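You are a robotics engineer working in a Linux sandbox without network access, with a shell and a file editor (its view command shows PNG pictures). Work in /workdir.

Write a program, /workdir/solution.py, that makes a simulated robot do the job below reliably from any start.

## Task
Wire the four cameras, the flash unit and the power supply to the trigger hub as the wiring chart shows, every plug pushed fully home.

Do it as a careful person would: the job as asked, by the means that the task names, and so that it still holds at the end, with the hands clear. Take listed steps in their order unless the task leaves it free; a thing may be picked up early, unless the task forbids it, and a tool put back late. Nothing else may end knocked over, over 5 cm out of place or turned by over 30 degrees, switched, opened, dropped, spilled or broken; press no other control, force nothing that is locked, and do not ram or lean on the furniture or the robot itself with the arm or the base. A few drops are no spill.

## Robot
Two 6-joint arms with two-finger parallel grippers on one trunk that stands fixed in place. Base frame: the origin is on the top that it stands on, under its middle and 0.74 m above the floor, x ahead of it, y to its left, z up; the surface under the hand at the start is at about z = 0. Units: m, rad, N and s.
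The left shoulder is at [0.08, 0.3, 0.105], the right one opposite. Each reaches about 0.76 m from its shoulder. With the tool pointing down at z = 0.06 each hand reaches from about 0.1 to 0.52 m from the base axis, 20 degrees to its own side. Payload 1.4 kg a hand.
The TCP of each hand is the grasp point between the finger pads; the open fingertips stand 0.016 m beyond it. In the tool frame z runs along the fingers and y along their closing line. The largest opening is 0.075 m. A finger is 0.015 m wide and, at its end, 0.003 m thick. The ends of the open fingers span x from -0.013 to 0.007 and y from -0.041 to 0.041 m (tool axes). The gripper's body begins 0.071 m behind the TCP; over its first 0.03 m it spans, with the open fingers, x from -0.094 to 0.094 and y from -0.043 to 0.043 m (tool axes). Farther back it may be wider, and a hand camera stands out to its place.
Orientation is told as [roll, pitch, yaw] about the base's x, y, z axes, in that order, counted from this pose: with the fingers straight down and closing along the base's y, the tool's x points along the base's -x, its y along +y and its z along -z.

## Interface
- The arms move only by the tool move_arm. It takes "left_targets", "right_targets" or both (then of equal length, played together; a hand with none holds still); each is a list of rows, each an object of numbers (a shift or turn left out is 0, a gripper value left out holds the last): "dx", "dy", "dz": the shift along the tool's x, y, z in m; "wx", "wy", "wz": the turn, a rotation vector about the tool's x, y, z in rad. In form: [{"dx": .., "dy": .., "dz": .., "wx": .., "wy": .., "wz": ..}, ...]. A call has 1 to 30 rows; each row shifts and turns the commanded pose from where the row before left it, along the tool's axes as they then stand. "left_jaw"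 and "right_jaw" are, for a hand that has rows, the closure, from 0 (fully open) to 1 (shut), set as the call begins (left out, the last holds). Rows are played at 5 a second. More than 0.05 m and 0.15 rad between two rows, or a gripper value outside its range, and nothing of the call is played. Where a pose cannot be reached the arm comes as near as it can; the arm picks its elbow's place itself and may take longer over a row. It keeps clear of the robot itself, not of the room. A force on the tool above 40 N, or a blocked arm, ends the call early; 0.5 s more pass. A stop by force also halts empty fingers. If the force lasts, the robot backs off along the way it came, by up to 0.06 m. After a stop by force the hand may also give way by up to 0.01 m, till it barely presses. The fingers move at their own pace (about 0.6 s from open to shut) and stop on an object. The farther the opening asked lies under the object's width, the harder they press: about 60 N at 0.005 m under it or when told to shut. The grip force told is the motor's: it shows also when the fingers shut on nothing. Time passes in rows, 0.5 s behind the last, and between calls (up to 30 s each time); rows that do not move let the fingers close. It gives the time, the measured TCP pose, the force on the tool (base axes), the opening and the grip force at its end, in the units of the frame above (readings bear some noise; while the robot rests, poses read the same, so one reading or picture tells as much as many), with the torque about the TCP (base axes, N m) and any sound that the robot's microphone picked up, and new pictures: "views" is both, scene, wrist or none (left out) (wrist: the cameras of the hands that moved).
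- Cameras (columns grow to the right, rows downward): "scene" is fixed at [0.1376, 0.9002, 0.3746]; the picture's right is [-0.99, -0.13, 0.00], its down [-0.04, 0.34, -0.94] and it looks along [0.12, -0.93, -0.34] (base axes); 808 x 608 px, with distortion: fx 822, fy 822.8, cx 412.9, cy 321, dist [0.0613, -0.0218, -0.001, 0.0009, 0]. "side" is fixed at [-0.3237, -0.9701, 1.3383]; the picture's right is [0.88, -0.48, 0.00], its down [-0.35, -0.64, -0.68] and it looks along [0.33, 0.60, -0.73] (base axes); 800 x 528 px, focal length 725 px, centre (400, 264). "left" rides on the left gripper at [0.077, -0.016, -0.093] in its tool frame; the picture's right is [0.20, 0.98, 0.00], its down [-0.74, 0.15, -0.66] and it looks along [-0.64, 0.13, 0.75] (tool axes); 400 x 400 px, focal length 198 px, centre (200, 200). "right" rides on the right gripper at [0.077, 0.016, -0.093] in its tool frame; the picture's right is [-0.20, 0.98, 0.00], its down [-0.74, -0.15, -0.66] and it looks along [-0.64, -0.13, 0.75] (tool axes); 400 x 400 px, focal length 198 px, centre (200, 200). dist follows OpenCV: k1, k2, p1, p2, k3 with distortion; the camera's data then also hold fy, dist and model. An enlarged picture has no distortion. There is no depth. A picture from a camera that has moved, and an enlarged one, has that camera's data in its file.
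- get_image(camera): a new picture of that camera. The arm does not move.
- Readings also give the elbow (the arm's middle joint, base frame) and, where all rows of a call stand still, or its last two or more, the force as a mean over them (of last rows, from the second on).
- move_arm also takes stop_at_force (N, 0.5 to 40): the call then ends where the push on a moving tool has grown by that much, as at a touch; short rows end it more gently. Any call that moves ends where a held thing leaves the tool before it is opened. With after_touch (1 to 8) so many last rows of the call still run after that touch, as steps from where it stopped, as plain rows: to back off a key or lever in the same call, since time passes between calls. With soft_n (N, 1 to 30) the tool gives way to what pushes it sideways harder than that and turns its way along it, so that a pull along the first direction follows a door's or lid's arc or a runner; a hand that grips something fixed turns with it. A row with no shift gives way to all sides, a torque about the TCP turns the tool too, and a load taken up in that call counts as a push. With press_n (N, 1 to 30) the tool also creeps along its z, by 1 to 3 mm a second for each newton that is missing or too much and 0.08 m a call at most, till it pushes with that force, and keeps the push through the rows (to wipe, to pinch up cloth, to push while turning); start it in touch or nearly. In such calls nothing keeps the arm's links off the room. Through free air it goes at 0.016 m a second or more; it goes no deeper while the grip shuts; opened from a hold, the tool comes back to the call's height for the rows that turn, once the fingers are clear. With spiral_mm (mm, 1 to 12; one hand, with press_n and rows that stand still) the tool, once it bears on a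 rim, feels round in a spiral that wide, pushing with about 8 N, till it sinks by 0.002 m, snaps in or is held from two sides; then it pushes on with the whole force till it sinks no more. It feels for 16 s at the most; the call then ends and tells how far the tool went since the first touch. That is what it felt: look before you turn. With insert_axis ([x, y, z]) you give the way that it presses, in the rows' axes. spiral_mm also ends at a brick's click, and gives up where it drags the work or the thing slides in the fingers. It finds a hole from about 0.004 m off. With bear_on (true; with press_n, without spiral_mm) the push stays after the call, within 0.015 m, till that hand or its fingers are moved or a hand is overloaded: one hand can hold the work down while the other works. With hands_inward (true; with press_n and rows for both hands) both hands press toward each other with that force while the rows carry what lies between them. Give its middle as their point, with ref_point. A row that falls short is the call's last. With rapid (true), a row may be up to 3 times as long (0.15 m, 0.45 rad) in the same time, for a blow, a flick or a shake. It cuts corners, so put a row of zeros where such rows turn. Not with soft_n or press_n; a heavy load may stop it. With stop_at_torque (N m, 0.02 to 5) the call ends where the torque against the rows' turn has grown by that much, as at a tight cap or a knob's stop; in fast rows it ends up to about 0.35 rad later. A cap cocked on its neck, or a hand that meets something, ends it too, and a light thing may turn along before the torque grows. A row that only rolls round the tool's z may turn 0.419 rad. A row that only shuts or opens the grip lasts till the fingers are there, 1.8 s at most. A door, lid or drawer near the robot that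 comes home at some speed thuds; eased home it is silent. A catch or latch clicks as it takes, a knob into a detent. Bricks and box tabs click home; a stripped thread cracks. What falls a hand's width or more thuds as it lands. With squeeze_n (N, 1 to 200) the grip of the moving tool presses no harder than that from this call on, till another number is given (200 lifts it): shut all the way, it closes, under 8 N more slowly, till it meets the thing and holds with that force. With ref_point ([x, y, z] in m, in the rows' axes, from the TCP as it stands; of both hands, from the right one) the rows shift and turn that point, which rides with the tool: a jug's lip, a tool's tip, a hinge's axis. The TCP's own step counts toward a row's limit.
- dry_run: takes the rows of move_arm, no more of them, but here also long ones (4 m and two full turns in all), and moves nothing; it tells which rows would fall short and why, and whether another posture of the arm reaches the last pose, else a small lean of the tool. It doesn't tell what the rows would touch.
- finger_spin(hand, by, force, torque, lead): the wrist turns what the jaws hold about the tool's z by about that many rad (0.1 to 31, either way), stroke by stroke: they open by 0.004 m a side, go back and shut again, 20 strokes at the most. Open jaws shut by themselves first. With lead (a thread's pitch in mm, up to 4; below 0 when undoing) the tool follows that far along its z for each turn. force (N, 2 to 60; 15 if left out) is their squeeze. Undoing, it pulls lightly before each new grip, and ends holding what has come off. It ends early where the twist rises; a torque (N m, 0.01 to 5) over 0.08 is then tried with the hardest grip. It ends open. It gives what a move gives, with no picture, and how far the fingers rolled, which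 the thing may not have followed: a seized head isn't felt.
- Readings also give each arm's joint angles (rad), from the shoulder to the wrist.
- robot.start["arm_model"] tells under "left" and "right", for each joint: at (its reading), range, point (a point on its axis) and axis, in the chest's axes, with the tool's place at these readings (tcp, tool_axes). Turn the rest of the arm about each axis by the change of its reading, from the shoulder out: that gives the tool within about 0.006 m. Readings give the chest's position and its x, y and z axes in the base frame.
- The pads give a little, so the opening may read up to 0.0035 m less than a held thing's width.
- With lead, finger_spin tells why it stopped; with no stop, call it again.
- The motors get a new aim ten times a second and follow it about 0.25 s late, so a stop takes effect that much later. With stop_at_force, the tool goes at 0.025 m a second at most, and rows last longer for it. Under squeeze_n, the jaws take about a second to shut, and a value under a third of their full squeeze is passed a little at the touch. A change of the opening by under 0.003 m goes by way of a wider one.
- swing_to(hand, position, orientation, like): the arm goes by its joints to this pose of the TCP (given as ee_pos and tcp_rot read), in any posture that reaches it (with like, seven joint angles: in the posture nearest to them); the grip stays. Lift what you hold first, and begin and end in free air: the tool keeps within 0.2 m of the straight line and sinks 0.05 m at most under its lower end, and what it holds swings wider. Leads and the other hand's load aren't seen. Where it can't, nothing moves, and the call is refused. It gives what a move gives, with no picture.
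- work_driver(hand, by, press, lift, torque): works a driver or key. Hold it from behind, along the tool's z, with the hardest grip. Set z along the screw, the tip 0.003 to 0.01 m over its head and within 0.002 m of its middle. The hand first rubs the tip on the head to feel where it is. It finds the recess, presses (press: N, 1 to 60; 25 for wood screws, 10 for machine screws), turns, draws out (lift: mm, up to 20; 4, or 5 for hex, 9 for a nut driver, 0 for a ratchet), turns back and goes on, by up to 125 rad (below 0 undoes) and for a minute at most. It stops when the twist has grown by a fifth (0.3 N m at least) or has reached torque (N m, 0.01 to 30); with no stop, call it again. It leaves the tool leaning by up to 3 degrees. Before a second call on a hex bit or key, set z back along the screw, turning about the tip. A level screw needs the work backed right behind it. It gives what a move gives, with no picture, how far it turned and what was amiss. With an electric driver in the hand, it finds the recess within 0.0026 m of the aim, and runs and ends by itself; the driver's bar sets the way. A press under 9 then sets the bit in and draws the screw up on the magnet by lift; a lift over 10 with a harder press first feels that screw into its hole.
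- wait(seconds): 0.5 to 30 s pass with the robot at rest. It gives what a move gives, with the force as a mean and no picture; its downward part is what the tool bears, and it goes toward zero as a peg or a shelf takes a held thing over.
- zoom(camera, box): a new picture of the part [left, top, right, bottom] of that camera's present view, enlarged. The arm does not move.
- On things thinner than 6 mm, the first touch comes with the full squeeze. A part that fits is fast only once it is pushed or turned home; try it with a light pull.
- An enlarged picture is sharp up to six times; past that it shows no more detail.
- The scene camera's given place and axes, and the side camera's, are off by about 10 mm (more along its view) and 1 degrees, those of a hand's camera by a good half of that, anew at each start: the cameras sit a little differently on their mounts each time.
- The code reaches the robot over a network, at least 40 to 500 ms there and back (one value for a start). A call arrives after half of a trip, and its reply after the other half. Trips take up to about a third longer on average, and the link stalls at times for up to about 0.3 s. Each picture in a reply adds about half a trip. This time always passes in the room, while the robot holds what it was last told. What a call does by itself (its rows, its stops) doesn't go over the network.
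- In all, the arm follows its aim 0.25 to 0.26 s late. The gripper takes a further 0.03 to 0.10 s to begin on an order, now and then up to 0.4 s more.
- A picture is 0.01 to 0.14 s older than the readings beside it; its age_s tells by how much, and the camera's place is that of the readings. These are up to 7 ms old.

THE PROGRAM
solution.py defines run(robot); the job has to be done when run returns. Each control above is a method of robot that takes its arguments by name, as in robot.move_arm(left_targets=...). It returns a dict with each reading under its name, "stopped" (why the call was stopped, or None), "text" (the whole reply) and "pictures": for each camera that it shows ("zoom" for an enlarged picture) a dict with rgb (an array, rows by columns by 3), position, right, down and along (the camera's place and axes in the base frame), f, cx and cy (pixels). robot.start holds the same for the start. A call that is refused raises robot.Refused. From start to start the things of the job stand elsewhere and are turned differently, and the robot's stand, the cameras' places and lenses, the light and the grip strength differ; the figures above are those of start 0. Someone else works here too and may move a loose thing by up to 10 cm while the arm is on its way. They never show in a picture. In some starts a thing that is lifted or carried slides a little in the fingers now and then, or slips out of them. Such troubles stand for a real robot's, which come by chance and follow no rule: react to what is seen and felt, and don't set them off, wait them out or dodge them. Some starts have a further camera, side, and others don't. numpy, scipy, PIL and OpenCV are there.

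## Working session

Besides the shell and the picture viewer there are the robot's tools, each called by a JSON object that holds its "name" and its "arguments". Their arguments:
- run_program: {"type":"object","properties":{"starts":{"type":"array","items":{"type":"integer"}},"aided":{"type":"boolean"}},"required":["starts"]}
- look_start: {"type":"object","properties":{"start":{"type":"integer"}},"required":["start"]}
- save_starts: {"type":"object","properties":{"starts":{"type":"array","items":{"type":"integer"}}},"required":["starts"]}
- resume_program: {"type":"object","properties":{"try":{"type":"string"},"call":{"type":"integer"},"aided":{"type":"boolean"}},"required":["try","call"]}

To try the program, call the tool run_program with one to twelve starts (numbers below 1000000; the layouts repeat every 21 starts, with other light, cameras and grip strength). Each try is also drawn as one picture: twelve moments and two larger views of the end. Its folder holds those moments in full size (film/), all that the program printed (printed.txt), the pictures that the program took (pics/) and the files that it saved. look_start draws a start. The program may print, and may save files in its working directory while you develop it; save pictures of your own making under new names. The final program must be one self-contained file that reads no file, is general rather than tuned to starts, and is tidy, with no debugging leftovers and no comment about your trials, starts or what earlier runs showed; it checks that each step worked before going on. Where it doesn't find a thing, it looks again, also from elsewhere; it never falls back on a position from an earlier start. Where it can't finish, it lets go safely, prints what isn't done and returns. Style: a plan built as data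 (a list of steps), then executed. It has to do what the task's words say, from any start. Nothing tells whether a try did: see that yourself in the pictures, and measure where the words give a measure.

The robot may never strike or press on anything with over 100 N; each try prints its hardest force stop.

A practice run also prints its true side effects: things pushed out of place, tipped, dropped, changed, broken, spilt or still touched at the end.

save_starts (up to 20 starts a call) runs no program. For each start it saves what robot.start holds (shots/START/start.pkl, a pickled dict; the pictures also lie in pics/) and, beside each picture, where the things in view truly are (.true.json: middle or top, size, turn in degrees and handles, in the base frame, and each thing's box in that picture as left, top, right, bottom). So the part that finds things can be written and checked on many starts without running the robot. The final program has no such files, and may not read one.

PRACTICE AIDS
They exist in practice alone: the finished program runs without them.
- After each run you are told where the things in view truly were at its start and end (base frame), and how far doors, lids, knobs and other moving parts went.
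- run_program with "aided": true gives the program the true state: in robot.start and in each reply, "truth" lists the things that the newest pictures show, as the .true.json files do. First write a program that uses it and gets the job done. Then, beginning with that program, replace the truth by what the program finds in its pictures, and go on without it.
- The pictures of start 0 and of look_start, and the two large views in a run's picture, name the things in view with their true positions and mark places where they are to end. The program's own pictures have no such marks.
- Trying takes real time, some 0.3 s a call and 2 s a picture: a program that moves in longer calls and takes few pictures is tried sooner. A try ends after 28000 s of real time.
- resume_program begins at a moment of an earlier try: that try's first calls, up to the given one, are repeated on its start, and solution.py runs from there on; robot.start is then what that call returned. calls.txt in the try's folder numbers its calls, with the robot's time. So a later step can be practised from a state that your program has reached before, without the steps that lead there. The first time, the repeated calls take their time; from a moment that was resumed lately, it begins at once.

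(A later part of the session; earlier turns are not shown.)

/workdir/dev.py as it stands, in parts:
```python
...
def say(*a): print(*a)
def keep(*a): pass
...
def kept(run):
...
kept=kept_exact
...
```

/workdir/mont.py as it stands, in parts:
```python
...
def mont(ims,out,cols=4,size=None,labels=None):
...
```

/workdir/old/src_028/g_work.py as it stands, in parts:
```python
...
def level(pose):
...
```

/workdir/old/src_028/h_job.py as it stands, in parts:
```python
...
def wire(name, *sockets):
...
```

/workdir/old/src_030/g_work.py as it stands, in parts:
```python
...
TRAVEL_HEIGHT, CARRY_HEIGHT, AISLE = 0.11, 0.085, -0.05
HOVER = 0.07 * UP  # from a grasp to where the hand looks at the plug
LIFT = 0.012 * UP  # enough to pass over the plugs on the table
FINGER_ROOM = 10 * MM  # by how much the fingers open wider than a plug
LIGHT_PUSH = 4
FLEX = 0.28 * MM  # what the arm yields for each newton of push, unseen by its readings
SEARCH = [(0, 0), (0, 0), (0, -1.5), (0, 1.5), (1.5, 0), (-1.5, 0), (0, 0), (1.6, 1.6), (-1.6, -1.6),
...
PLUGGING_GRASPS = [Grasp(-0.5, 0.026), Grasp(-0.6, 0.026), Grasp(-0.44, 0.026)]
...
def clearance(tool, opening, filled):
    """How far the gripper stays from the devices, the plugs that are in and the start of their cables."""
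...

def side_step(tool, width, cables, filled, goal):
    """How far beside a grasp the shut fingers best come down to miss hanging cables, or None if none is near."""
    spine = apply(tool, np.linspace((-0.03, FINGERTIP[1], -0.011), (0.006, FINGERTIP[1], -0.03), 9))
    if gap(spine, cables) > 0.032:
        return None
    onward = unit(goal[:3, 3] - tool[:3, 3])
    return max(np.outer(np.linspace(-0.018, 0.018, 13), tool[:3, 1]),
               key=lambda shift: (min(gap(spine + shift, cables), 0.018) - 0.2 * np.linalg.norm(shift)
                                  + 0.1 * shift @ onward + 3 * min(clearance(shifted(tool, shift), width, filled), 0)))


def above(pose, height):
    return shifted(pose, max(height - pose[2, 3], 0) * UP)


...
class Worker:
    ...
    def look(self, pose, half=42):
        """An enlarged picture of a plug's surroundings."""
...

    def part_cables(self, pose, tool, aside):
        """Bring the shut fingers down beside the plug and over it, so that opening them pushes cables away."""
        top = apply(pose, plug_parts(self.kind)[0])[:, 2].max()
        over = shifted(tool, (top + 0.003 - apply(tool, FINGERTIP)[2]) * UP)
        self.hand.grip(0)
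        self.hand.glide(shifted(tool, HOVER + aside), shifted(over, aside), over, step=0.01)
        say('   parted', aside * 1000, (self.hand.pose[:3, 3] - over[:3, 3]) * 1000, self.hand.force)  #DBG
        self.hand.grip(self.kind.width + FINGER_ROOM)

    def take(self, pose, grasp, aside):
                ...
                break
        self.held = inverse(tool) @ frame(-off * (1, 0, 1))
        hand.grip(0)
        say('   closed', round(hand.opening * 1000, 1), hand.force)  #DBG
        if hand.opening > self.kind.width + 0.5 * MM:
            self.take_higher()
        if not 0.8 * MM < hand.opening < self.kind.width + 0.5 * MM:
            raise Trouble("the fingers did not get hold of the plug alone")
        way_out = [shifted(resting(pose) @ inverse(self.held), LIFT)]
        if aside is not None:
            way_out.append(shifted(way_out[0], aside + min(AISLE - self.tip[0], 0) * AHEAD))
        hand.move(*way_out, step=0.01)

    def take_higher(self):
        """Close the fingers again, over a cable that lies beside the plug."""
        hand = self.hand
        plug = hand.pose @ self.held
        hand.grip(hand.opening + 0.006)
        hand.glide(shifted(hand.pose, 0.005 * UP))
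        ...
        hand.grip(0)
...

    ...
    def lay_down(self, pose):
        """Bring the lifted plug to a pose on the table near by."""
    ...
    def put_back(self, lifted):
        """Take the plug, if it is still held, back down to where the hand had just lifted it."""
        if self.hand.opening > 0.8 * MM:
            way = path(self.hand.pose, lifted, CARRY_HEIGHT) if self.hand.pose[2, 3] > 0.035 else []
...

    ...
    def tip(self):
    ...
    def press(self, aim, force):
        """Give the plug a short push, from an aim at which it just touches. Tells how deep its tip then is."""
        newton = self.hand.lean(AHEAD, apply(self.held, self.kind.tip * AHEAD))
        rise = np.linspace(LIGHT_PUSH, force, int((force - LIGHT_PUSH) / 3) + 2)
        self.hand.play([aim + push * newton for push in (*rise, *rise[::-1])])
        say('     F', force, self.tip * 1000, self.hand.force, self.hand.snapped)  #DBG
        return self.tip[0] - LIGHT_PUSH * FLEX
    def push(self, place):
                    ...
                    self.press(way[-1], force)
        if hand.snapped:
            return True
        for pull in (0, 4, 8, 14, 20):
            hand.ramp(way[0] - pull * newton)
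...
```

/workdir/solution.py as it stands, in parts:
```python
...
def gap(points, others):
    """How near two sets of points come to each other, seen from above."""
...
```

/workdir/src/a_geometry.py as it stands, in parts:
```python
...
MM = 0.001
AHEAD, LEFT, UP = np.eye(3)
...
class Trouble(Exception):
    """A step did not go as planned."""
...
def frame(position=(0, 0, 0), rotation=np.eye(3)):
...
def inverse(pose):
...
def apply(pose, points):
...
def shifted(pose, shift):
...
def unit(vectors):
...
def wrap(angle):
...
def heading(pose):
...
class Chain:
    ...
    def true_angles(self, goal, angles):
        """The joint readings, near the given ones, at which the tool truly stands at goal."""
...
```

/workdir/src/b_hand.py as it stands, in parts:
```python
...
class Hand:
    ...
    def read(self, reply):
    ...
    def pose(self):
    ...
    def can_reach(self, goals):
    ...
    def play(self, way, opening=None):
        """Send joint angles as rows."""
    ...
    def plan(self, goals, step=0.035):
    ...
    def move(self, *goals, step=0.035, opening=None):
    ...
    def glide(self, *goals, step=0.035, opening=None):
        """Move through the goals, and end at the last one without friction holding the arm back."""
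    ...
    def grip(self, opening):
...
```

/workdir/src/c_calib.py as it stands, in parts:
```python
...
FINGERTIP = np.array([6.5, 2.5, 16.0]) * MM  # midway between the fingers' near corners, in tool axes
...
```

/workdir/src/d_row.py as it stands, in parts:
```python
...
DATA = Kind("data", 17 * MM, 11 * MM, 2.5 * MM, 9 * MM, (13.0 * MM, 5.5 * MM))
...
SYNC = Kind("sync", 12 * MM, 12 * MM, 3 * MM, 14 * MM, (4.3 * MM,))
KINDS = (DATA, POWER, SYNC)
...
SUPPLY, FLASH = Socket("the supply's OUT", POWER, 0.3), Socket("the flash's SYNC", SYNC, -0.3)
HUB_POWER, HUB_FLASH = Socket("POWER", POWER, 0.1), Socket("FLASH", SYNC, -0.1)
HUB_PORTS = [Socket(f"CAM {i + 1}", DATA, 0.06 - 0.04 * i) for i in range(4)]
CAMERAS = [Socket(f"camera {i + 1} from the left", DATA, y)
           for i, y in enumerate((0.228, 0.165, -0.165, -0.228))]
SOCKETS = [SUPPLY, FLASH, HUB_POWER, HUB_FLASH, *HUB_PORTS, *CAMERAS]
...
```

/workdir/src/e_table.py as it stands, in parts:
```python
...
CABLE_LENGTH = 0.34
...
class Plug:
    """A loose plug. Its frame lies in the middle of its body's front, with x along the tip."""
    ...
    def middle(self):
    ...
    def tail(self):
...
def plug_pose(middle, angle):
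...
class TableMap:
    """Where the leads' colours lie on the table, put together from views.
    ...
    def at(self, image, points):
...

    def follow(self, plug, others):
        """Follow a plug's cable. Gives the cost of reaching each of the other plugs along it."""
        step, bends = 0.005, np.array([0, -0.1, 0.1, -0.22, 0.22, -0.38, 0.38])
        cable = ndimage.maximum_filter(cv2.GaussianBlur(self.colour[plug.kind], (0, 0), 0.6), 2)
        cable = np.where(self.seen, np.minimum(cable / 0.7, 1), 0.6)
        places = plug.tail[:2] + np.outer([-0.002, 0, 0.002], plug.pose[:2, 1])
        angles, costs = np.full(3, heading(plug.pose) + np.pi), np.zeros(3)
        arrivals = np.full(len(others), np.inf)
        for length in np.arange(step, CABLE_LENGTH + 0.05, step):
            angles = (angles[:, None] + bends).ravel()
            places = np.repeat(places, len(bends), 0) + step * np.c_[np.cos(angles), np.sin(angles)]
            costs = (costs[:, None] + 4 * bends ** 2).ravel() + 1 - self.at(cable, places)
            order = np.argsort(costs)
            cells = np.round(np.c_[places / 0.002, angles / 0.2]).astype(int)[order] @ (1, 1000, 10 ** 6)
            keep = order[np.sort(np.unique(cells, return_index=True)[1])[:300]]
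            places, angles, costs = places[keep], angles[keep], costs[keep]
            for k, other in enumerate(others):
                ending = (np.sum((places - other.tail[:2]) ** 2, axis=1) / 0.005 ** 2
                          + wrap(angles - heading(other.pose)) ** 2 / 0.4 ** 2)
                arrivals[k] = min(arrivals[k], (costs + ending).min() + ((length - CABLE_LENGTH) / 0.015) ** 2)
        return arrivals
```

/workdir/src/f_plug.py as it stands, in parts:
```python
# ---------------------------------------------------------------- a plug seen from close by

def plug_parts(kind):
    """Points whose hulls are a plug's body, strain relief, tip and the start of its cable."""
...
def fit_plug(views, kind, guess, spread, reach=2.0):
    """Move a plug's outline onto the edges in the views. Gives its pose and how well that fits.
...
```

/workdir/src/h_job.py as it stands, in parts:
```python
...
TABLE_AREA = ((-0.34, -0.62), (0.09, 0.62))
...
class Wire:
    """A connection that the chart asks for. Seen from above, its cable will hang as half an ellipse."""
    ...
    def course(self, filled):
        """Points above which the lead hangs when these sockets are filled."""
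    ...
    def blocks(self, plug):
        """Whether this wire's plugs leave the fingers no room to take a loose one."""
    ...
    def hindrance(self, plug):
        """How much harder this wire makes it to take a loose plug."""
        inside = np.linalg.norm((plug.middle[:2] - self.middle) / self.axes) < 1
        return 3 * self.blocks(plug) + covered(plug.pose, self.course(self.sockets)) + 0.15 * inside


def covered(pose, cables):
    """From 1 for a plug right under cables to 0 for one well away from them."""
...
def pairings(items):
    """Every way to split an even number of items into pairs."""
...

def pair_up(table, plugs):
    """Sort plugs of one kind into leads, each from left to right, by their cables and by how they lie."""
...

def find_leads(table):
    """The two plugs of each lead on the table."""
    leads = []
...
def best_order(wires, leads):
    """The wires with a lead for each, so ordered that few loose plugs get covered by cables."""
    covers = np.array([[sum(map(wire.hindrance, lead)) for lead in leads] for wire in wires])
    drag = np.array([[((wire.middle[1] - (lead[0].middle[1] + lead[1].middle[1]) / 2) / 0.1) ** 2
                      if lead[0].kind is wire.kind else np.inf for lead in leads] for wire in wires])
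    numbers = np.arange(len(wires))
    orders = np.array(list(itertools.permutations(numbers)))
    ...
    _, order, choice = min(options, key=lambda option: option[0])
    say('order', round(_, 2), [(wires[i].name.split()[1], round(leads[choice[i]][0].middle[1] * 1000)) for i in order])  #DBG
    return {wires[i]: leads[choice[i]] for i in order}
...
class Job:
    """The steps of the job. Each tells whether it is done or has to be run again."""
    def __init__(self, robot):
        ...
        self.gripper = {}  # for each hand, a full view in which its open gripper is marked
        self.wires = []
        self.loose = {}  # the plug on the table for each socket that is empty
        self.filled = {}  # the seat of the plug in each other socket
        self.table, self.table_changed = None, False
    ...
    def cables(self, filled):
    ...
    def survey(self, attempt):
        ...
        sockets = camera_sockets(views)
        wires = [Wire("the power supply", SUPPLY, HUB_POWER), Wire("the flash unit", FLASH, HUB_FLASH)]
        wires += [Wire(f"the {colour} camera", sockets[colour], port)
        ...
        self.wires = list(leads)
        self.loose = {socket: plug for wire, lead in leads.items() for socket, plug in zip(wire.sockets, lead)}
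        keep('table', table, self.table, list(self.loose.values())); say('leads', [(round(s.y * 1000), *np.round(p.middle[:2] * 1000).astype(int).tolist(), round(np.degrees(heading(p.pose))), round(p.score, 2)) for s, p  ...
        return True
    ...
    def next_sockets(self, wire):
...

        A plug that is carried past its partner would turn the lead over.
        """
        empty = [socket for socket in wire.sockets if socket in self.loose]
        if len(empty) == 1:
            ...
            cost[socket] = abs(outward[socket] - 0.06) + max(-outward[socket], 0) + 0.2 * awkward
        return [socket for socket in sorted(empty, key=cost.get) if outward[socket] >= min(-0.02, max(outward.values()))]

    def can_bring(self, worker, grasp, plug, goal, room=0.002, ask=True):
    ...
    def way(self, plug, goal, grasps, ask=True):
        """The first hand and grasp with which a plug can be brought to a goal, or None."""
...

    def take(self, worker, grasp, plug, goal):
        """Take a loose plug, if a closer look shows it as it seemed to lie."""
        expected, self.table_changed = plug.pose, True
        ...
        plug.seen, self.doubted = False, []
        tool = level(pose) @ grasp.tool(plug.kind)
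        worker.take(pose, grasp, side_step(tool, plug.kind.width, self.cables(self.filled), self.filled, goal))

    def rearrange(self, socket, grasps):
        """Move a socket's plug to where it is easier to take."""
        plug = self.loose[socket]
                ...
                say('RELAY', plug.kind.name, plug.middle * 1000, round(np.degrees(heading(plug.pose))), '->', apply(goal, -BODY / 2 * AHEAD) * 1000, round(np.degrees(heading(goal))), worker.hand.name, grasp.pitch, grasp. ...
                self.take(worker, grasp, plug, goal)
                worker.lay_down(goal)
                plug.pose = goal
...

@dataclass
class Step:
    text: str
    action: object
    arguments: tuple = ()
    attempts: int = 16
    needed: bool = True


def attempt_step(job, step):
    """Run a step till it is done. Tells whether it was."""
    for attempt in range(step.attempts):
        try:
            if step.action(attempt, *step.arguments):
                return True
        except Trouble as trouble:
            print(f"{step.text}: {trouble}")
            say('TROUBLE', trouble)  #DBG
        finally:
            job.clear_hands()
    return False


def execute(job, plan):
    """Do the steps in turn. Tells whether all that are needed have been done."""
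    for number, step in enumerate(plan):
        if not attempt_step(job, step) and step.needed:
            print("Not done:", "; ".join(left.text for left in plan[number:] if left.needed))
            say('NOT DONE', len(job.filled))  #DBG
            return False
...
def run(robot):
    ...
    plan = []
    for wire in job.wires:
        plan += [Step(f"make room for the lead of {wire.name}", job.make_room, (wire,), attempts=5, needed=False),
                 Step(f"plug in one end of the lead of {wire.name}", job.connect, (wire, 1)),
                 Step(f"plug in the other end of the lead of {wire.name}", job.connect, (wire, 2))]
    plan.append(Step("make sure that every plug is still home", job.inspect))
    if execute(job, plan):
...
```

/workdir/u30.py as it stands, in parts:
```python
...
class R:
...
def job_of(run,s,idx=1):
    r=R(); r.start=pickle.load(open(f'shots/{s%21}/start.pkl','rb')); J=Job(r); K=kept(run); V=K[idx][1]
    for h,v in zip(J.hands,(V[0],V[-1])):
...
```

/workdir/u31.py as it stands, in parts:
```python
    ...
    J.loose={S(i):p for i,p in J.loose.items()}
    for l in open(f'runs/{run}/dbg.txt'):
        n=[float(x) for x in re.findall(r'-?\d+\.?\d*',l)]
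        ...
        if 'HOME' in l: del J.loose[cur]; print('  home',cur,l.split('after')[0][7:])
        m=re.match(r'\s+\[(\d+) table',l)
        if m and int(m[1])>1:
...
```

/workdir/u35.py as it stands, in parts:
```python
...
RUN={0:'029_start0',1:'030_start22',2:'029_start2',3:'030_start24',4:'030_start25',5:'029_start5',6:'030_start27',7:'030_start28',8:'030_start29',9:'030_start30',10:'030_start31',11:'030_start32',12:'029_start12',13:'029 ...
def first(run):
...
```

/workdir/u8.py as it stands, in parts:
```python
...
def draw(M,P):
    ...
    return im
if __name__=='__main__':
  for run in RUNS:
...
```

```bash
cd /workdir && cat > u36.py <<'E'
from dev import *
import re
from u8 import draw
WIRES=[Wire('the power',SUPPLY,HUB_POWER),Wire('the flash',FLASH,HUB_FLASH)]+[Wire('the '+n,CAMERAS[c],HUB_PORTS[p]) for n,c,p in(('red',0,0),('green',1,1),('blue',3,2),('yellow',2,3))]
def cases(run):
    """(table index, kind, middle, heading, socket, filled, text) for each PLACE"""
    filled=[];idx=None;L=open(f'runs/{run}/dbg.txt').read().split('\n')
    for n,l in enumerate(L):
        m=re.search(r'\[(\d+) table',l)
        if m: idx=int(m[1])
        if 'HOME' in l: filled.append(next(s for s in SOCKETS if l.strip().startswith('HOME '+s.name+' after')))
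        m=re.match(r'PLACE (\w+) \[(.*)\] (\S+) -> (.*) (left|right) (\S+) (\d+)',l)
        if m: yield idx,next(k for k in KINDS if k.name==m[1]),np.array(m[2].split(),float)/1000,np.radians(float(m[3])),next(s for s in SOCKETS if s.name==m[4]),list(filled),L[n+1:n+8]
if __name__=='__main__':
    out=[];C=[]
    for run in sorted(glob.glob('runs/030_start*')):
        run=run[5:]; K=None
        for idx,kind,mid,h,so,filled,txt in cases(run):
            bows=np.concatenate([w.course(filled) for w in WIRES]); bows=bows[bows[:,0]<-0.09]
            if gap(mid[None],bows)>0.028: continue
            K=K or kept(run); M=TableMap(K[idx][1],mid[:2]-0.1,mid[:2]+0.1,0.8*MM); C.append((run,idx,kind.name,mid,h,so.name,[s.name for s in filled],M))
            im=draw(M,[]); H,W=im.shape[:2]; px=lambda p:(int(W-1-(p[1]-M.low[1])/M.pitch),int(H-1-(p[0]-M.low[0])/M.pitch))
            for p in np.concatenate([w.course(filled) for w in WIRES]): cv2.circle(im,px(p),1,(0,255,0),-1)
            cv2.circle(im,px(mid),3,(0,0,255),-1); cv2.putText(im,f'{run[9:]}:{idx}',(4,14),0,.5,(0,255,255)); out.append(im)
    print(len(out)); mont(out,'v/a.png',7)
E
rm -f v/a.png; python u36.py
```

```text
25
```

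View /workdir/v/a.png

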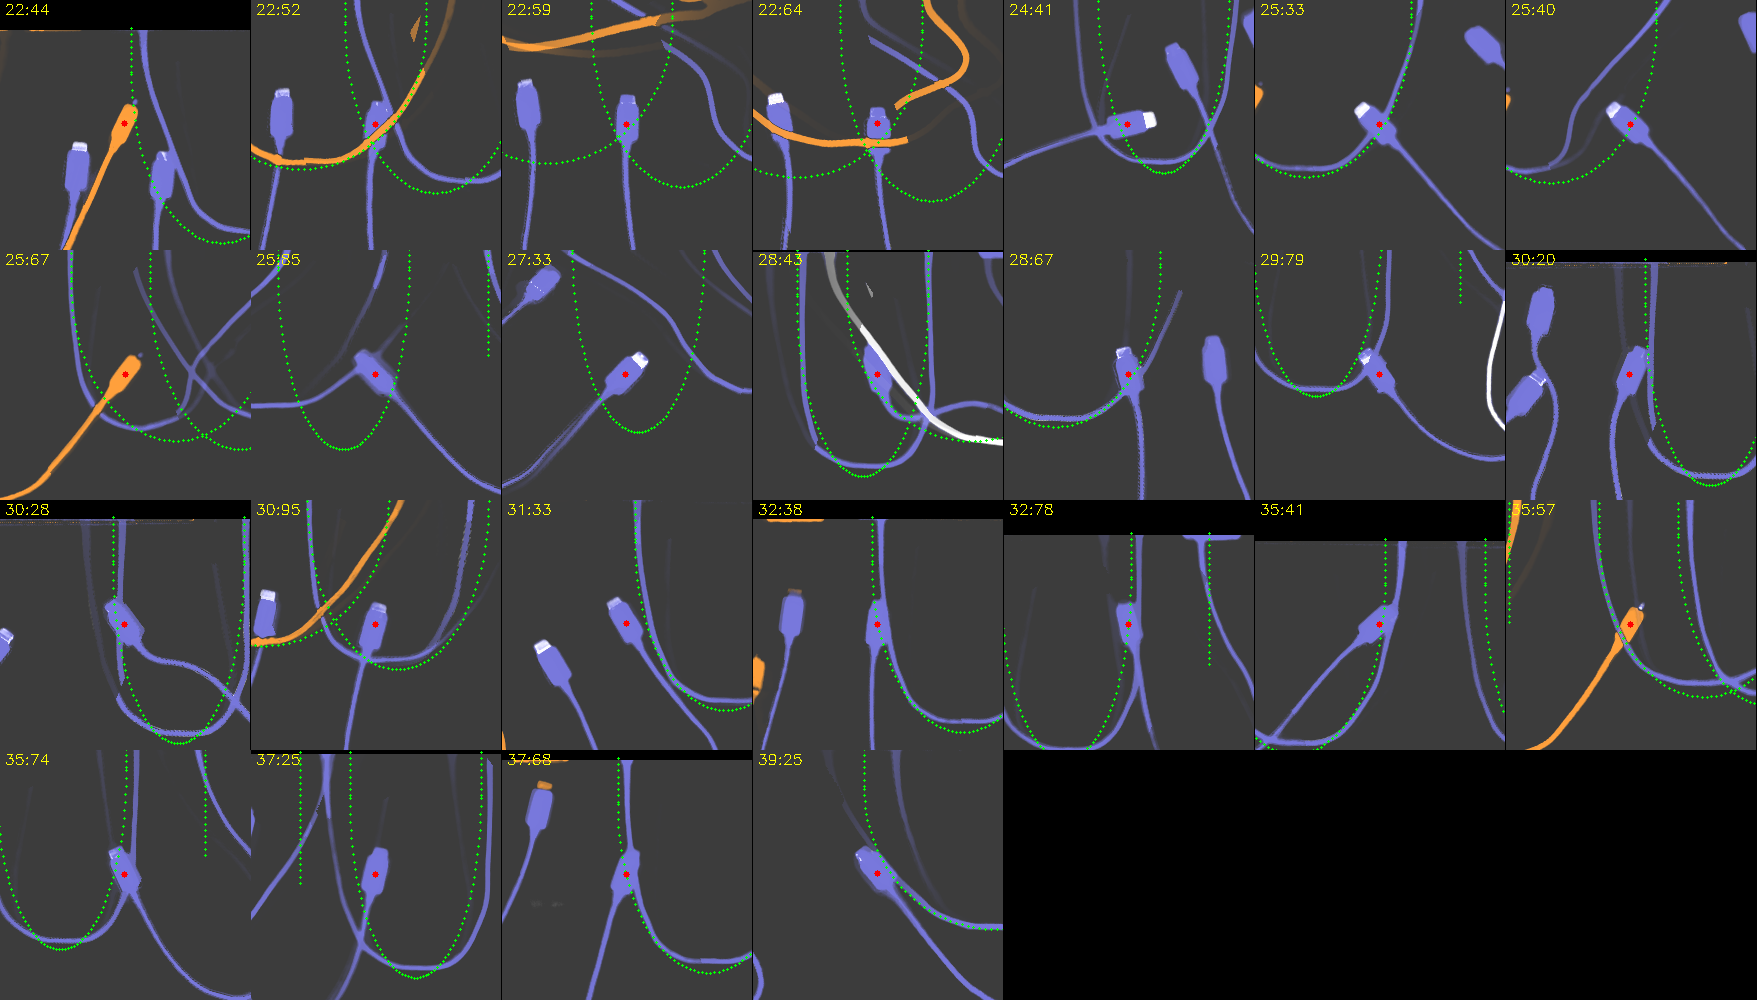

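```bash
cd /workdir && python - <<'E'
import re
p='src/e_table.py'; s=open(p).read()
a=s.index('    def follow(self, plug, others):'); b=s.index('# ---------------------------------------------------------------- a plug seen from close by')
s=s[:a]+'''    def follow(self, plug, others):
        """Follow a plug's cable. Gives, for each of the other plugs, the cost of reaching it and the way there."""
        step, bends = 0.005, np.array([0, -0.1, 0.1, -0.22, 0.22, -0.38, 0.38])
        cable = ndimage.maximum_filter(cv2.GaussianBlur(self.colour[plug.kind], (0, 0), 0.6), 2)
        cable = np.where(self.seen, np.minimum(cable / 0.7, 1), 0.6)
        trails = (plug.tail[:2] + np.outer([-0.002, 0, 0.002], plug.pose[:2, 1]))[:, None]
        angles, costs = np.full(3, heading(plug.pose) + np.pi), np.zeros(3)
        arrivals = [(np.inf, None)] * len(others)
        for length in np.arange(step, CABLE_LENGTH + 0.05, step):
            angles = (angles[:, None] + bends).ravel()
            places = np.repeat(trails[:, -1], len(bends), 0) + step * np.c_[np.cos(angles), np.sin(angles)]
            costs = (costs[:, None] + 4 * bends ** 2).ravel() + 1 - self.at(cable, places)
            order = np.argsort(costs)
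            cells = np.round(np.c_[places / 0.002, angles / 0.2]).astype(int)[order] @ (1, 1000, 10 ** 6)
            best = order[np.sort(np.unique(cells, return_index=True)[1])[:300]]
            places, angles, costs = places[best], angles[best], costs[best]
            trails = np.concatenate([trails[best // len(bends)], places[:, None]], axis=1)
            for k, other in enumerate(others):
                totals = (costs + np.sum((places - other.tail[:2]) ** 2, axis=1) / 0.005 ** 2
                          + wrap(angles - heading(other.pose)) ** 2 / 0.4 ** 2 + ((length - CABLE_LENGTH) / 0.015) ** 2)
                if totals.min() < arrivals[k][0]:
                    arrivals[k] = totals.min(), trails[totals.argmin()]
        return arrivals


'''+s[b:]
open(p,'w').write(s)
p='src/h_job.py'; s=open(p).read()
a=s.index('def pair_up('); b=s.index('def find_leads(')
s=s[:a]+'''@dataclass
class Lead:
    """A lead as it was first found on the table."""
    plugs: list  # from left to right
    trail: np.ndarray

    def overlaps(self, other):
        """Whether this lead's cable runs well into the other's loop, so that the two may be hooked together."""
        loop = other.trail.astype(np.float32)
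        return max(cv2.pointPolygonTest(loop, point.tolist(), True) for point in self.trail) > 0.002


def pair_up(table, plugs):
    """Sort plugs of one kind into leads, by their cables and by how they lie."""
    plugs = sorted(plugs, key=lambda plug: -plug.middle[1])
    arrivals = [table.follow(plug, plugs) for plug in plugs]
    costs, trails = {}, {}
    for i, j in itertools.combinations(range(len(plugs)), 2):
        (forth, trail), (back, other_trail) = arrivals[i][j], arrivals[j][i]
        besides = (inverse(plugs[a].pose) @ plugs[b].pose for a, b in ((i, j), (j, i)))
        unusual = min(np.hypot(beside[0, 3], abs(beside[1, 3]) - 0.068) for beside in besides)
        costs[i, j] = min((forth + back) / 2, 25) + min(unusual / 0.004, 8)
        trails[i, j] = trail if forth < back else other_trail
    say('  pairing', sorted(round(float(sum(costs[pair] for pair in pairs)), 1) for pairs in pairings(list(range(len(plugs)))))[:3])  #DBG
    best = min(pairings(list(range(len(plugs)))), key=lambda pairs: sum(costs[pair] for pair in pairs))
    return [Lead([plugs[i], plugs[j]], trails[i, j]) for i, j in best]


'''+s[b:]
s=s.replace('"""The two plugs of each lead on the table."""','"""All the leads on the table."""')
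open(p,'w').write(s)
E
cat > u37.py <<'E'
from u35 import *
import io,contextlib
out=[]
for s,run in RUN.items():
    e=first(run); M=TableMap(e[1],*TABLE_AREA); im=draw(M,[]); H,W=im.shape[:2]; px=lambda p:(int(W-1-(p[1]-M.low[1])/M.pitch),int(H-1-(p[0]-M.low[0])/M.pitch))
    print(s,end=' '); t=time.time()
    f=io.StringIO()
    with contextlib.redirect_stdout(f): L=find_leads(M)
    print(f.getvalue().split('\n')[0],round(time.time()-t,1),end=' ')
    L.sort(key=lambda l:-l.plugs[0].middle[1]-l.plugs[1].middle[1])
    for l,c in zip(L,[(0,0,255),(0,255,0),(255,255,0),(0,255,255),(255,0,255),(255,0,0)]):
        for p in l.trail: cv2.circle(im,px(p),1,c,-1)
    print([(i,j,round(1000*max(cv2.pointPolygonTest(L[j].trail.astype(np.float32),p.tolist(),True) for p in L[i].trail))) for i,j in itertools.combinations(range(6),2) if L[i].overlaps(L[j])])
    im=np.ascontiguousarray(im[45:345,130:830]); cv2.putText(im,str(s),(4,24),0,.8,(0,255,255),2); out.append(cv2.resize(im,None,fx=.72,fy=.72,interpolation=cv2.INTER_AREA))
mont(out,'v/a.png',3)
E
rm -f v/a.png; python u37.py
```

```text
0   pairing [20.5, 59.6, 73.9] 2.3 Traceback (most recent call last):
  File "<stdin>", line 3, in <module>
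ValueError: substring not found
Traceback (most recent call last):
  File "/workdir/u37.py", line 10, in <module>
    L.sort(key=lambda l:-l.plugs[0].middle[1]-l.plugs[1].middle[1])
    ~~~~~~^^^^^^^^^^^^^^^^^^^^^^^^^^^^^^^^^^^^^^^^^^^^^^^^^^^^^^^^^
  File "/workdir/u37.py", line 10, in <lambda>
    L.sort(key=lambda l:-l.plugs[0].middle[1]-l.plugs[1].middle[1])
                         ^^^^^^^
AttributeError: 'list' object has no attribute 'plugs'
```

View /workdir/v/a.png

```text
The path /workdir/v/a.png does not exist. Please provide a valid path.
```

```bash
cd /workdir && python - <<'E'
import re
p='src/e_table.py'; s=open(p).read()
a=s.index('    def follow(self, plug, others):')
s=s[:a]+'''    def follow(self, plug, others):
        """Follow a plug's cable. Gives, for each of the other plugs, the cost of reaching it and the way there."""
        step, bends = 0.005, np.array([0, -0.1, 0.1, -0.22, 0.22, -0.38, 0.38])
        cable = ndimage.maximum_filter(cv2.GaussianBlur(self.colour[plug.kind], (0, 0), 0.6), 2)
        cable = np.where(self.seen, np.minimum(cable / 0.7, 1), 0.6)
        trails = (plug.tail[:2] + np.outer([-0.002, 0, 0.002], plug.pose[:2, 1]))[:, None]
        angles, costs = np.full(3, heading(plug.pose) + np.pi), np.zeros(3)
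        arrivals = [(np.inf, None)] * len(others)
        for length in np.arange(step, CABLE_LENGTH + 0.05, step):
            angles = (angles[:, None] + bends).ravel()
            places = np.repeat(trails[:, -1], len(bends), 0) + step * np.c_[np.cos(angles), np.sin(angles)]
            costs = (costs[:, None] + 4 * bends ** 2).ravel() + 1 - self.at(cable, places)
            order = np.argsort(costs)
            cells = np.round(np.c_[places / 0.002, angles / 0.2]).astype(int)[order] @ (1, 1000, 10 ** 6)
            best = order[np.sort(np.unique(cells, return_index=True)[1])[:300]]
            places, angles, costs = places[best], angles[best], costs[best]
            trails = np.concatenate([trails[best // len(bends)], places[:, None]], axis=1)
            for k, other in enumerate(others):
                totals = (costs + np.sum((places - other.tail[:2]) ** 2, axis=1) / 0.005 ** 2
                          + wrap(angles - heading(other.pose)) ** 2 / 0.4 ** 2 + ((length - CABLE_LENGTH) / 0.015) ** 2)
                if totals.min() < arrivals[k][0]:
                    arrivals[k] = totals.min(), trails[totals.argmin()]
        return arrivals


'''
open(p,'w').write(s)
p='src/h_job.py'; s=open(p).read()
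a=s.index('def pair_up('); b=s.index('def find_leads(')
s=s[:a]+'''@dataclass
class Lead:
    """A lead as it was first found on the table."""
    plugs: list  # from left to right
    trail: np.ndarray

    def overlaps(self, other):
        """Whether this lead's cable runs into the other's loop, so that the two may be hooked together."""
        loop = other.trail.astype(np.float32)
        return max(cv2.pointPolygonTest(loop, point.tolist(), True) for point in self.trail) > 0.002


def pair_up(table, plugs):
    """Sort plugs of one kind into leads, by their cables and by how they lie."""
    plugs = sorted(plugs, key=lambda plug: -plug.middle[1])
    arrivals = [table.follow(plug, plugs) for plug in plugs]
    costs, trails = {}, {}
    for i, j in itertools.combinations(range(len(plugs)), 2):
        (forth, trail), (back, other_trail) = arrivals[i][j], arrivals[j][i]
        beside = inverse(plugs[i].pose) @ plugs[j].pose
        unusual = np.hypot(beside[0, 3], abs(beside[1, 3]) - 0.068)
        costs[i, j] = min((forth + back) / 2, 25) + min(unusual / 0.004, 8)
        trails[i, j] = trail if forth < back else other_trail
    say('  pairing', sorted(round(float(sum(costs[pair] for pair in pairs)), 1) for pairs in pairings(list(range(len(plugs)))))[:3])  #DBG
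    best = min(pairings(list(range(len(plugs)))), key=lambda pairs: sum(costs[pair] for pair in pairs))
    return [Lead([plugs[i], plugs[j]], trails[i, j]) for i, j in best]


'''+s[b:]
s=s.replace('"""The two plugs of each lead on the table."""','"""All the leads on the table."""')
open(p,'w').write(s)
E
rm -f v/a.png; python u37.py
```

```text
0   pairing [18.8, 59.3, 73.5] 2.3 [(2, 3, 25)]
1   pairing [19.9, 32.7, 68.6] 2.4 [(0, 1, 42), (3, 4, 4)]
2   pairing [40.6, 66.9, 72.2] 2.2 []
3   pairing [16.2, 32.1, 45.3] 2.4 [(1, 2, 34), (2, 3, 19)]
4   pairing [20.1, 41.5, 72.9] 2.4 [(0, 1, 26), (2, 3, 26)]
5   pairing [46.8, 73.1, 73.1] 2.2 [(0, 1, 29), (2, 3, 2)]
6   pairing [42.3, 62.1, 75.5] 2.2 [(2, 3, 32)]
7   pairing [17.7, 72.7, 72.7] 2.2 []
8   pairing [25.3, 50.7, 74.8] 1.8 [(4, 5, 23)]
9   pairing [16.3, 72.8, 72.8] 1.8 [(1, 2, 43)]
10   pairing [13.8, 56.2, 69.9] 2.2 [(3, 4, 25)]
11   pairing [19.5, 71.3, 74.1] 2.2 [(2, 3, 21)]
12   pairing [18.9, 44.1, 73.6] 2.6 [(1, 2, 3), (4, 5, 6)]
13   pairing [19.8, 74.1, 74.1] 1.9 [(4, 5, 20)]
14   pairing [15.0, 73.1, 73.1] 1.7 [(1, 2, 24), (4, 5, 35)]
16   pairing [17.7, 73.9, 73.9] 1.5 []
18   pairing [16.1, 35.9, 72.5] 2.0 [(3, 4, 17)]
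```

View /workdir/v/a.png

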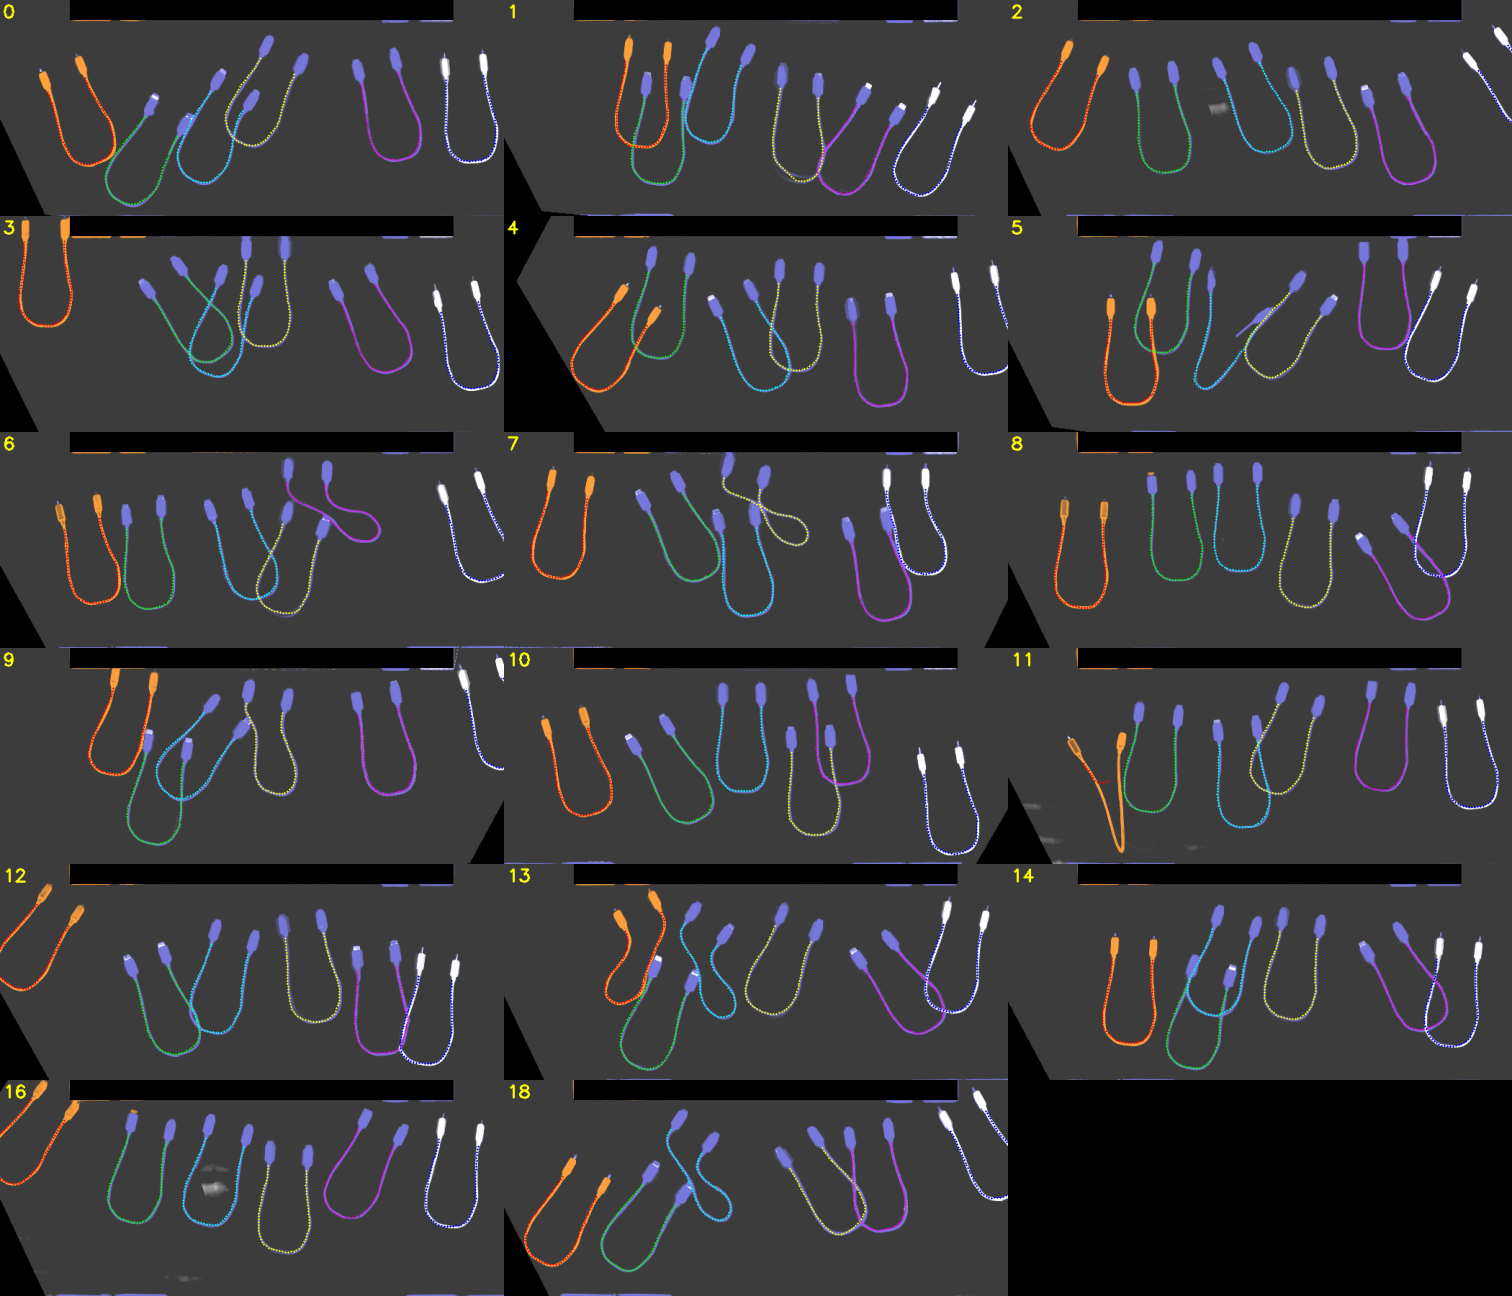

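```bash
cd /workdir && grep -n "FINGERTIP =" -A14 src/c_calib.py | head -40; python - <<'E'
p='src/g_work.py'; s=open(p).read()
def rep(a,b):
    global s
    assert s.count(a)==1,(s.count(a),a)
    s=s.replace(a,b)
a=s.index('def side_step('); b=s.index('def above(')
s=s[:a]+'''def side_steps(tool, reach, cables, margin, goal):
    """Shifts back and across from a grasp, the best first, at which fingers and plug miss the hanging cables.

    reach is how far the plug stands out ahead of the fingers. There are none if no cable is near.
    """
    ahead = np.cross(tool[:3, 1], UP)
    spine = apply(tool, FINGERTIP) + np.outer(np.linspace(-0.01, reach, 12), ahead)
    if gap(spine, cables) > margin + 0.012:
        return []
    onward = unit(goal[:3, 3] - tool[:3, 3])

    def cost(step):
        back, across = step
        return (0.1 * np.linalg.norm(back) + 0.2 * np.linalg.norm(across) - 0.1 * across @ onward
                - min(gap(spine + back + across, cables), margin))

    return sorted(itertools.product(np.outer(np.arange(0, 0.09, 0.005), -ahead),
                                    np.outer(np.linspace(-0.021, 0.021, 15), tool[:3, 1])), key=cost)


'''+s[b:]
a=s.index('    def part_cables('); b=s.index('    def take_higher(')
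s=s[:a]+'''    def part_cables(self, pose, tool, back, across):
        """Come down clear of the hanging cables and push them off the plug, first sideways and then ahead."""
        hand, width = self.hand, self.kind.width + FINGER_ROOM
        top = apply(pose, plug_parts(self.kind)[0])[:, 2].max()
        over = shifted(tool, back + (top + 0.003 - apply(tool, FINGERTIP)[2]) * UP)
        hand.grip(0)
        hand.glide(shifted(tool, HOVER + back + across), shifted(over, across), over, step=0.01)
        say('   parted', np.linalg.norm(back) * 1000, across * 1000, (hand.pose[:3, 3] - over[:3, 3]) * 1000, hand.force)  #DBG
        if back.any():
            hand.grip(width + 0.006)
            hand.move(shifted(tool, back + 0.005 * UP), shifted(tool, 0.005 * UP), step=0.008)
        hand.grip(width)

    def take(self, pose, grasp, side_step):
        """Close the fingers on the plug below the hand and lift it, by way of a side step if there is one."""
        hand, tool = self.hand, grasp.tool(self.kind)

        def resting(pose):
            """The level pose that is as high as the plug where the fingers hold it."""
            rise = np.clip(-0.02 * pose[2, 0], self.kind.height / 2 - 0.0015 - pose[2, 3], 0.005)
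            return shifted(level(pose), rise * UP)

        if side_step:
            self.part_cables(pose, resting(pose) @ tool, *side_step)
        beyond = np.zeros(3)
        for _ in range(3):
            goal = resting(pose) @ tool
            hand.glide(shifted(goal, beyond), step=0.02)
            beyond = np.clip(beyond + 0.8 * (goal - hand.pose)[:3, 3], -0.005, 0.005)
            view = self.look(pose)
            seen, fit = fit_plug([view], self.kind, pose, (0.002, 0.002, 0.0015, 0.1, 0.04, 0.06))
            pose = seen if fit > 0.3 else pose
            off = (inverse(resting(pose)) @ hand.pose @ inverse(tool))[:3, 3]
            say('   down', off * 1000, 'z', round(pose[2, 3] * 1000, 1), round(fit, 2), hand.force, beyond * 1000); keep('down', view, self.kind, seen)  #DBG
            if np.linalg.norm(off * (1, 0.6, 1)) < 0.0025:
                break
        if np.any(np.abs(off) > (0.008, 0.008, 0.0055)):
            raise Trouble("something is in the fingers' way")
        self.held = inverse(tool) @ frame(-off * (1, 0, 1))
        hand.grip(0)
        say('   closed', round(hand.opening * 1000, 1), hand.force)  #DBG
        if hand.opening > self.kind.width + 0.5 * MM:
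            self.take_higher()
        if not EMPTY < hand.opening < self.kind.width + 0.5 * MM:
            raise Trouble("the fingers did not get hold of the plug alone")
        return resting(pose) @ inverse(self.held)

    def draw_out(self, lifted, back, across):
        """Draw the lifted plug out from under the hanging cables, by the way that the fingers came."""
        beyond_aisle = max(self.tip[0] + back[0] - AISLE, 0)
        self.hand.move(shifted(lifted, back), shifted(lifted, back + across - beyond_aisle * AHEAD), step=0.01)

'''+s[b:]
rep('''        return resting(pose) @ inverse(self.held)

    def draw_out(self, lifted, back, across):
        """Draw the lifted plug out from under the hanging cables, by the way that the fingers came."""
        beyond_aisle = max(self.tip[0] + back[0] - AISLE, 0)
        self.hand.move(shifted(lifted, back), shifted(lifted, back + across - beyond_aisle * AHEAD), step=0.01)
''','''        way_out = [shifted(resting(pose) @ inverse(self.held), LIFT)]
        if side_step:
            back, across = side_step
            to_aisle = min(AISLE - self.tip[0] - back[0], 0) * AHEAD
            way_out += [shifted(way_out[0], back), shifted(way_out[0], back + across + to_aisle)]
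        hand.move(*way_out, step=0.01)
''')
rep('''LIGHT_PUSH = 4
''','''EMPTY = 0.3 * MM  # shut fingers read less than this with nothing between them
LIGHT_PUSH = 4
''')
rep("if self.hand.opening > 0.8 * MM:","if self.hand.opening > EMPTY:")
rep('''        rise = np.linspace(LIGHT_PUSH, force, int((force - LIGHT_PUSH) / 3) + 2)
        self.hand.play([aim + push * newton for push in (*rise, *rise[::-1])])
''','''        rise = fall = np.linspace(LIGHT_PUSH, force, int((force - LIGHT_PUSH) / 3) + 2)
        if force > LONG_PUSH:
            rise, fall = np.linspace(LIGHT_PUSH, force, 6), np.linspace(LIGHT_PUSH, force, 5)
        self.hand.play([aim + push * newton for push in (*rise, *fall[::-1])])
''')
rep('''LIGHT_PUSH = 4
''','''LIGHT_PUSH, LONG_PUSH = 4, 26  # N; a harder push than the second must be brief, or the arm counts as blocked
''')
rep('''        if hand.snapped:
            return True
''','''        if hand.snapped and self.kind is SYNC:  #DBG
            for force in (30, 34): self.press(way[-1], force)  #DBG
        if hand.snapped:
            return True
''')
open(p,'w').write(s)

p='src/h_job.py'; s=open(p).read()
rep('''        inside = np.linalg.norm((plug.middle[:2] - self.middle) / self.axes) < 1
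        return 3 * self.blocks(plug) + covered(plug.pose, self.course(self.sockets)) + 0.15 * inside
''','''        inside = np.linalg.norm((plug.middle[:2] - self.middle) / self.axes) < 1
        return (3 * self.blocks(plug) + covered(plug.pose, self.course(self.sockets))
                + covered(plug.pose, self.loop[self.loop[:, 0] < -0.12]) + 0.15 * inside)
''')
rep('''    covers = np.array([[sum(map(wire.hindrance, lead)) for lead in leads] for wire in wires])
    drag = np.array([[((wire.middle[1] - (lead[0].middle[1] + lead[1].middle[1]) / 2) / 0.1) ** 2
                      if lead[0].kind is wire.kind else np.inf for lead in leads] for wire in wires])
''','''    covers = np.array([[sum(map(wire.hindrance, lead.plugs)) for lead in leads] for wire in wires])
    drag = np.array([[((wire.middle[1] - np.mean([plug.middle[1] for plug in lead.plugs])) / 0.1) ** 2
                      if lead.plugs[0].kind is wire.kind else np.inf for lead in leads] for wire in wires])
''')
rep("round(leads[choice[i]][0].middle[1] * 1000)","round(leads[choice[i]].plugs[0].middle[1] * 1000)")
rep('''        self.wires = []
''','''        self.wires = []
        self.hooked = set()  # wires whose leads overlap though they go to opposite sides of the hub
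''')
rep('''        self.loose = {socket: plug for wire, lead in leads.items() for socket, plug in zip(wire.sockets, lead)}
''','''        self.hooked = {wire for pair in itertools.combinations(leads, 2) for wire in pair
                       if pair[0].middle[1] * pair[1].middle[1] < 0 and leads[pair[0]].overlaps(leads[pair[1]])}
        say('hooked', [wire.name for wire in self.hooked])  #DBG
        self.loose = {socket: plug for wire, lead in leads.items() for socket, plug in zip(wire.sockets, lead.plugs)}
''')
rep('''        A plug that is carried past its partner would turn the lead over.
        """
''','''        A plug that is carried past its partner would turn the lead over. A hooked lead begins
        at the hub, as its other end would drag this one into the hook.
        """
''')
rep('''        return [socket for socket in sorted(empty, key=cost.get) if outward[socket] >= min(-0.02, max(outward.values()))]
''','''        hub_end = min(empty, key=lambda socket: abs(socket.y))
        if wire in self.hooked and outward[hub_end] > -0.045:
            return [hub_end]
        return [socket for socket in sorted(empty, key=cost.get) if outward[socket] >= min(-0.02, max(outward.values()))]
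''')
rep('''    def take(self, worker, grasp, plug, goal):
''','''    def side_step(self, hand, grasp, plug, goal, attempt):
        """The best side step that a hand can make in taking a plug, or None if it needs none."""
        tool = level(plug.pose) @ grasp.tool(plug.kind)
        reach = grasp.back + plug.kind.tip if goal[2, 3] > 0.035 else 0.02
        for back, across in side_steps(tool, reach, self.cables(self.filled), 0.018 + 0.005 * (attempt % 4), goal):
            start = shifted(tool, back + across)
            if np.allclose(start, tool) or (clearance(start, plug.kind.width, self.filled) > 0
                                            and hand.can_reach([shifted(start, HOVER), start, tool])):
                return back, across
        return None

    def take(self, worker, grasp, plug, goal, attempt):
''')
rep('''        tool = level(pose) @ grasp.tool(plug.kind)
        worker.take(pose, grasp, side_step(tool, plug.kind.width, self.cables(self.filled), self.filled, goal))

    def rearrange(self, socket, grasps):
''','''        worker.take(pose, grasp, self.side_step(worker.hand, grasp, plug, goal, attempt))

    def rearrange(self, socket, grasps):
''')
rep('''                self.take(worker, grasp, plug, goal)
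                worker.lay_down(goal)''','''                self.take(worker, grasp, plug, goal, 0)
                worker.lay_down(goal)''')
rep('''        self.take(worker, grasp, plug, goal)
        if plug.kind is DATA''','''        self.take(worker, grasp, plug, goal, attempt)
        for end in set(wire.sockets) & set(self.loose):
            self.loose[end].seen = False
        if plug.kind is DATA''')
rep('''    for wire in job.wires:
        plan += [Step(f"make room for the lead of {wire.name}", job.make_room, (wire,), attempts=5, needed=False),
                 Step(f"plug in one end of the lead of {wire.name}", job.connect, (wire, 1)),
                 Step(f"plug in the other end of the lead of {wire.name}", job.connect, (wire, 2))]
''','''    for number, wire in enumerate(job.wires):
        for begun in [wire] + [other for other in job.wires[number + 1:] if {wire, other} <= job.hooked]:
            plan += [Step(f"make room for the lead of {begun.name}", job.make_room, (begun,), attempts=5, needed=False),
                     Step(f"plug in one end of the lead of {begun.name}", job.connect, (begun, 1))]
        plan.append(Step(f"plug in the other end of the lead of {wire.name}", job.connect, (wire, 2)))
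''')
open(p,'w').write(s)
E
cat > u38.py <<'E'
from u36 import *
from u30 import R
out=[]
for run in sorted(glob.glob('runs/030_start*')):
    run=run[5:]; K=None; s=int(run.split('start')[1])
    for idx,kind,mid,h,so,filled,txt in cases(run):
        pose=plug_pose(mid,h); G=PLUGGING_GRASPS[0]; tool=pose@G.tool(kind); C=np.concatenate([w.course(filled) for w in WIRES])
        if not side_steps(tool,G.back+kind.tip,C,0.018,frame(so.place)): continue
        if K is None:
            K=kept(run); r=R(); r.start=pickle.load(open(f'shots/{s%21}/start.pkl','rb')); J=Job(r); V=K[1][1]; J.wires=WIRES
            for hd,v in zip(J.hands,(V[0],V[-1])): hd.chain=v.chain
        J.filled={f:1 for f in filled}; hd=J.hands[0 if so.y>-0.01 else 1]; hd.angles=hd.aim=hd.chain.true_angles(shifted(tool,HOVER),hd.chain.home)
        t=time.time(); back,across=J.side_step(hd,G,Plug(kind,pose),frame(so.place),0)
        if np.linalg.norm(back+across)<0.008: continue
        M=TableMap(K[idx][1],mid[:2]-(0.12,0.08),mid[:2]+(0.06,0.08),0.8*MM)
        im=draw(M,[]); H,W=im.shape[:2]; px=lambda p:(int(W-1-(p[1]-M.low[1])/M.pitch),int(H-1-(p[0]-M.low[0])/M.pitch))
        for p in C: cv2.circle(im,px(p),1,(0,255,0),-1)
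        cv2.arrowedLine(im,px(apply(pose,-0.036*AHEAD)+back+across),px(apply(pose,kind.tip*AHEAD)+back+across),(0,0,255),2)
        cv2.putText(im,f'{s}:{idx} {np.linalg.norm(back)*1000:.0f} {across@tool[:3,1]*1000:.0f} {time.time()-t:.1f}s',(4,14),0,.5,(0,255,255)); out.append(im)
print(len(out)); mont(out,'v/a.png',8)
E
rm -f v/a.png; python u38.py
```

```text
3:FINGERTIP = np.array([6.5, 2.5, 16.0]) * MM  # midway between the fingers' near corners, in tool axes
4-# Sections of a finger: z, its near and far x, and its inner and outer y from the opening's edge.
5-FINGER = np.array([[16.0, 6.5, -5.4, 0.0, 2.8], [-10.8, 6.3, -30.0, 0.75, 7.6],
6-                   [-48.0, 6.0, -50.0, 3.0, 23.3], [-71.0, 20.0, -94.0, 3.0, 26.0]]) * MM
7-ERROR_SPREAD = np.array([0.025, 0.015, 0.015, 0.05, 0.04, 0.06] + [0.006] * 3 + [0.01] * 3 + [0.003] * 3)
8-
9-
10-def gripper_silhouette(views):
11-    """What stays dark in all these equally framed views, which is the gripper."""
12-    brightest = np.max([view.rgb.max(axis=2) for view in views], axis=0)
13-    level, _ = cv2.threshold(brightest, 0, 255, cv2.THRESH_OTSU)
14-    labels, _ = ndimage.label(brightest < level)
15-    return ndimage.binary_fill_holes(np.isin(labels, labels[-1][labels[-1] > 0]))
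16-
17-
25
```

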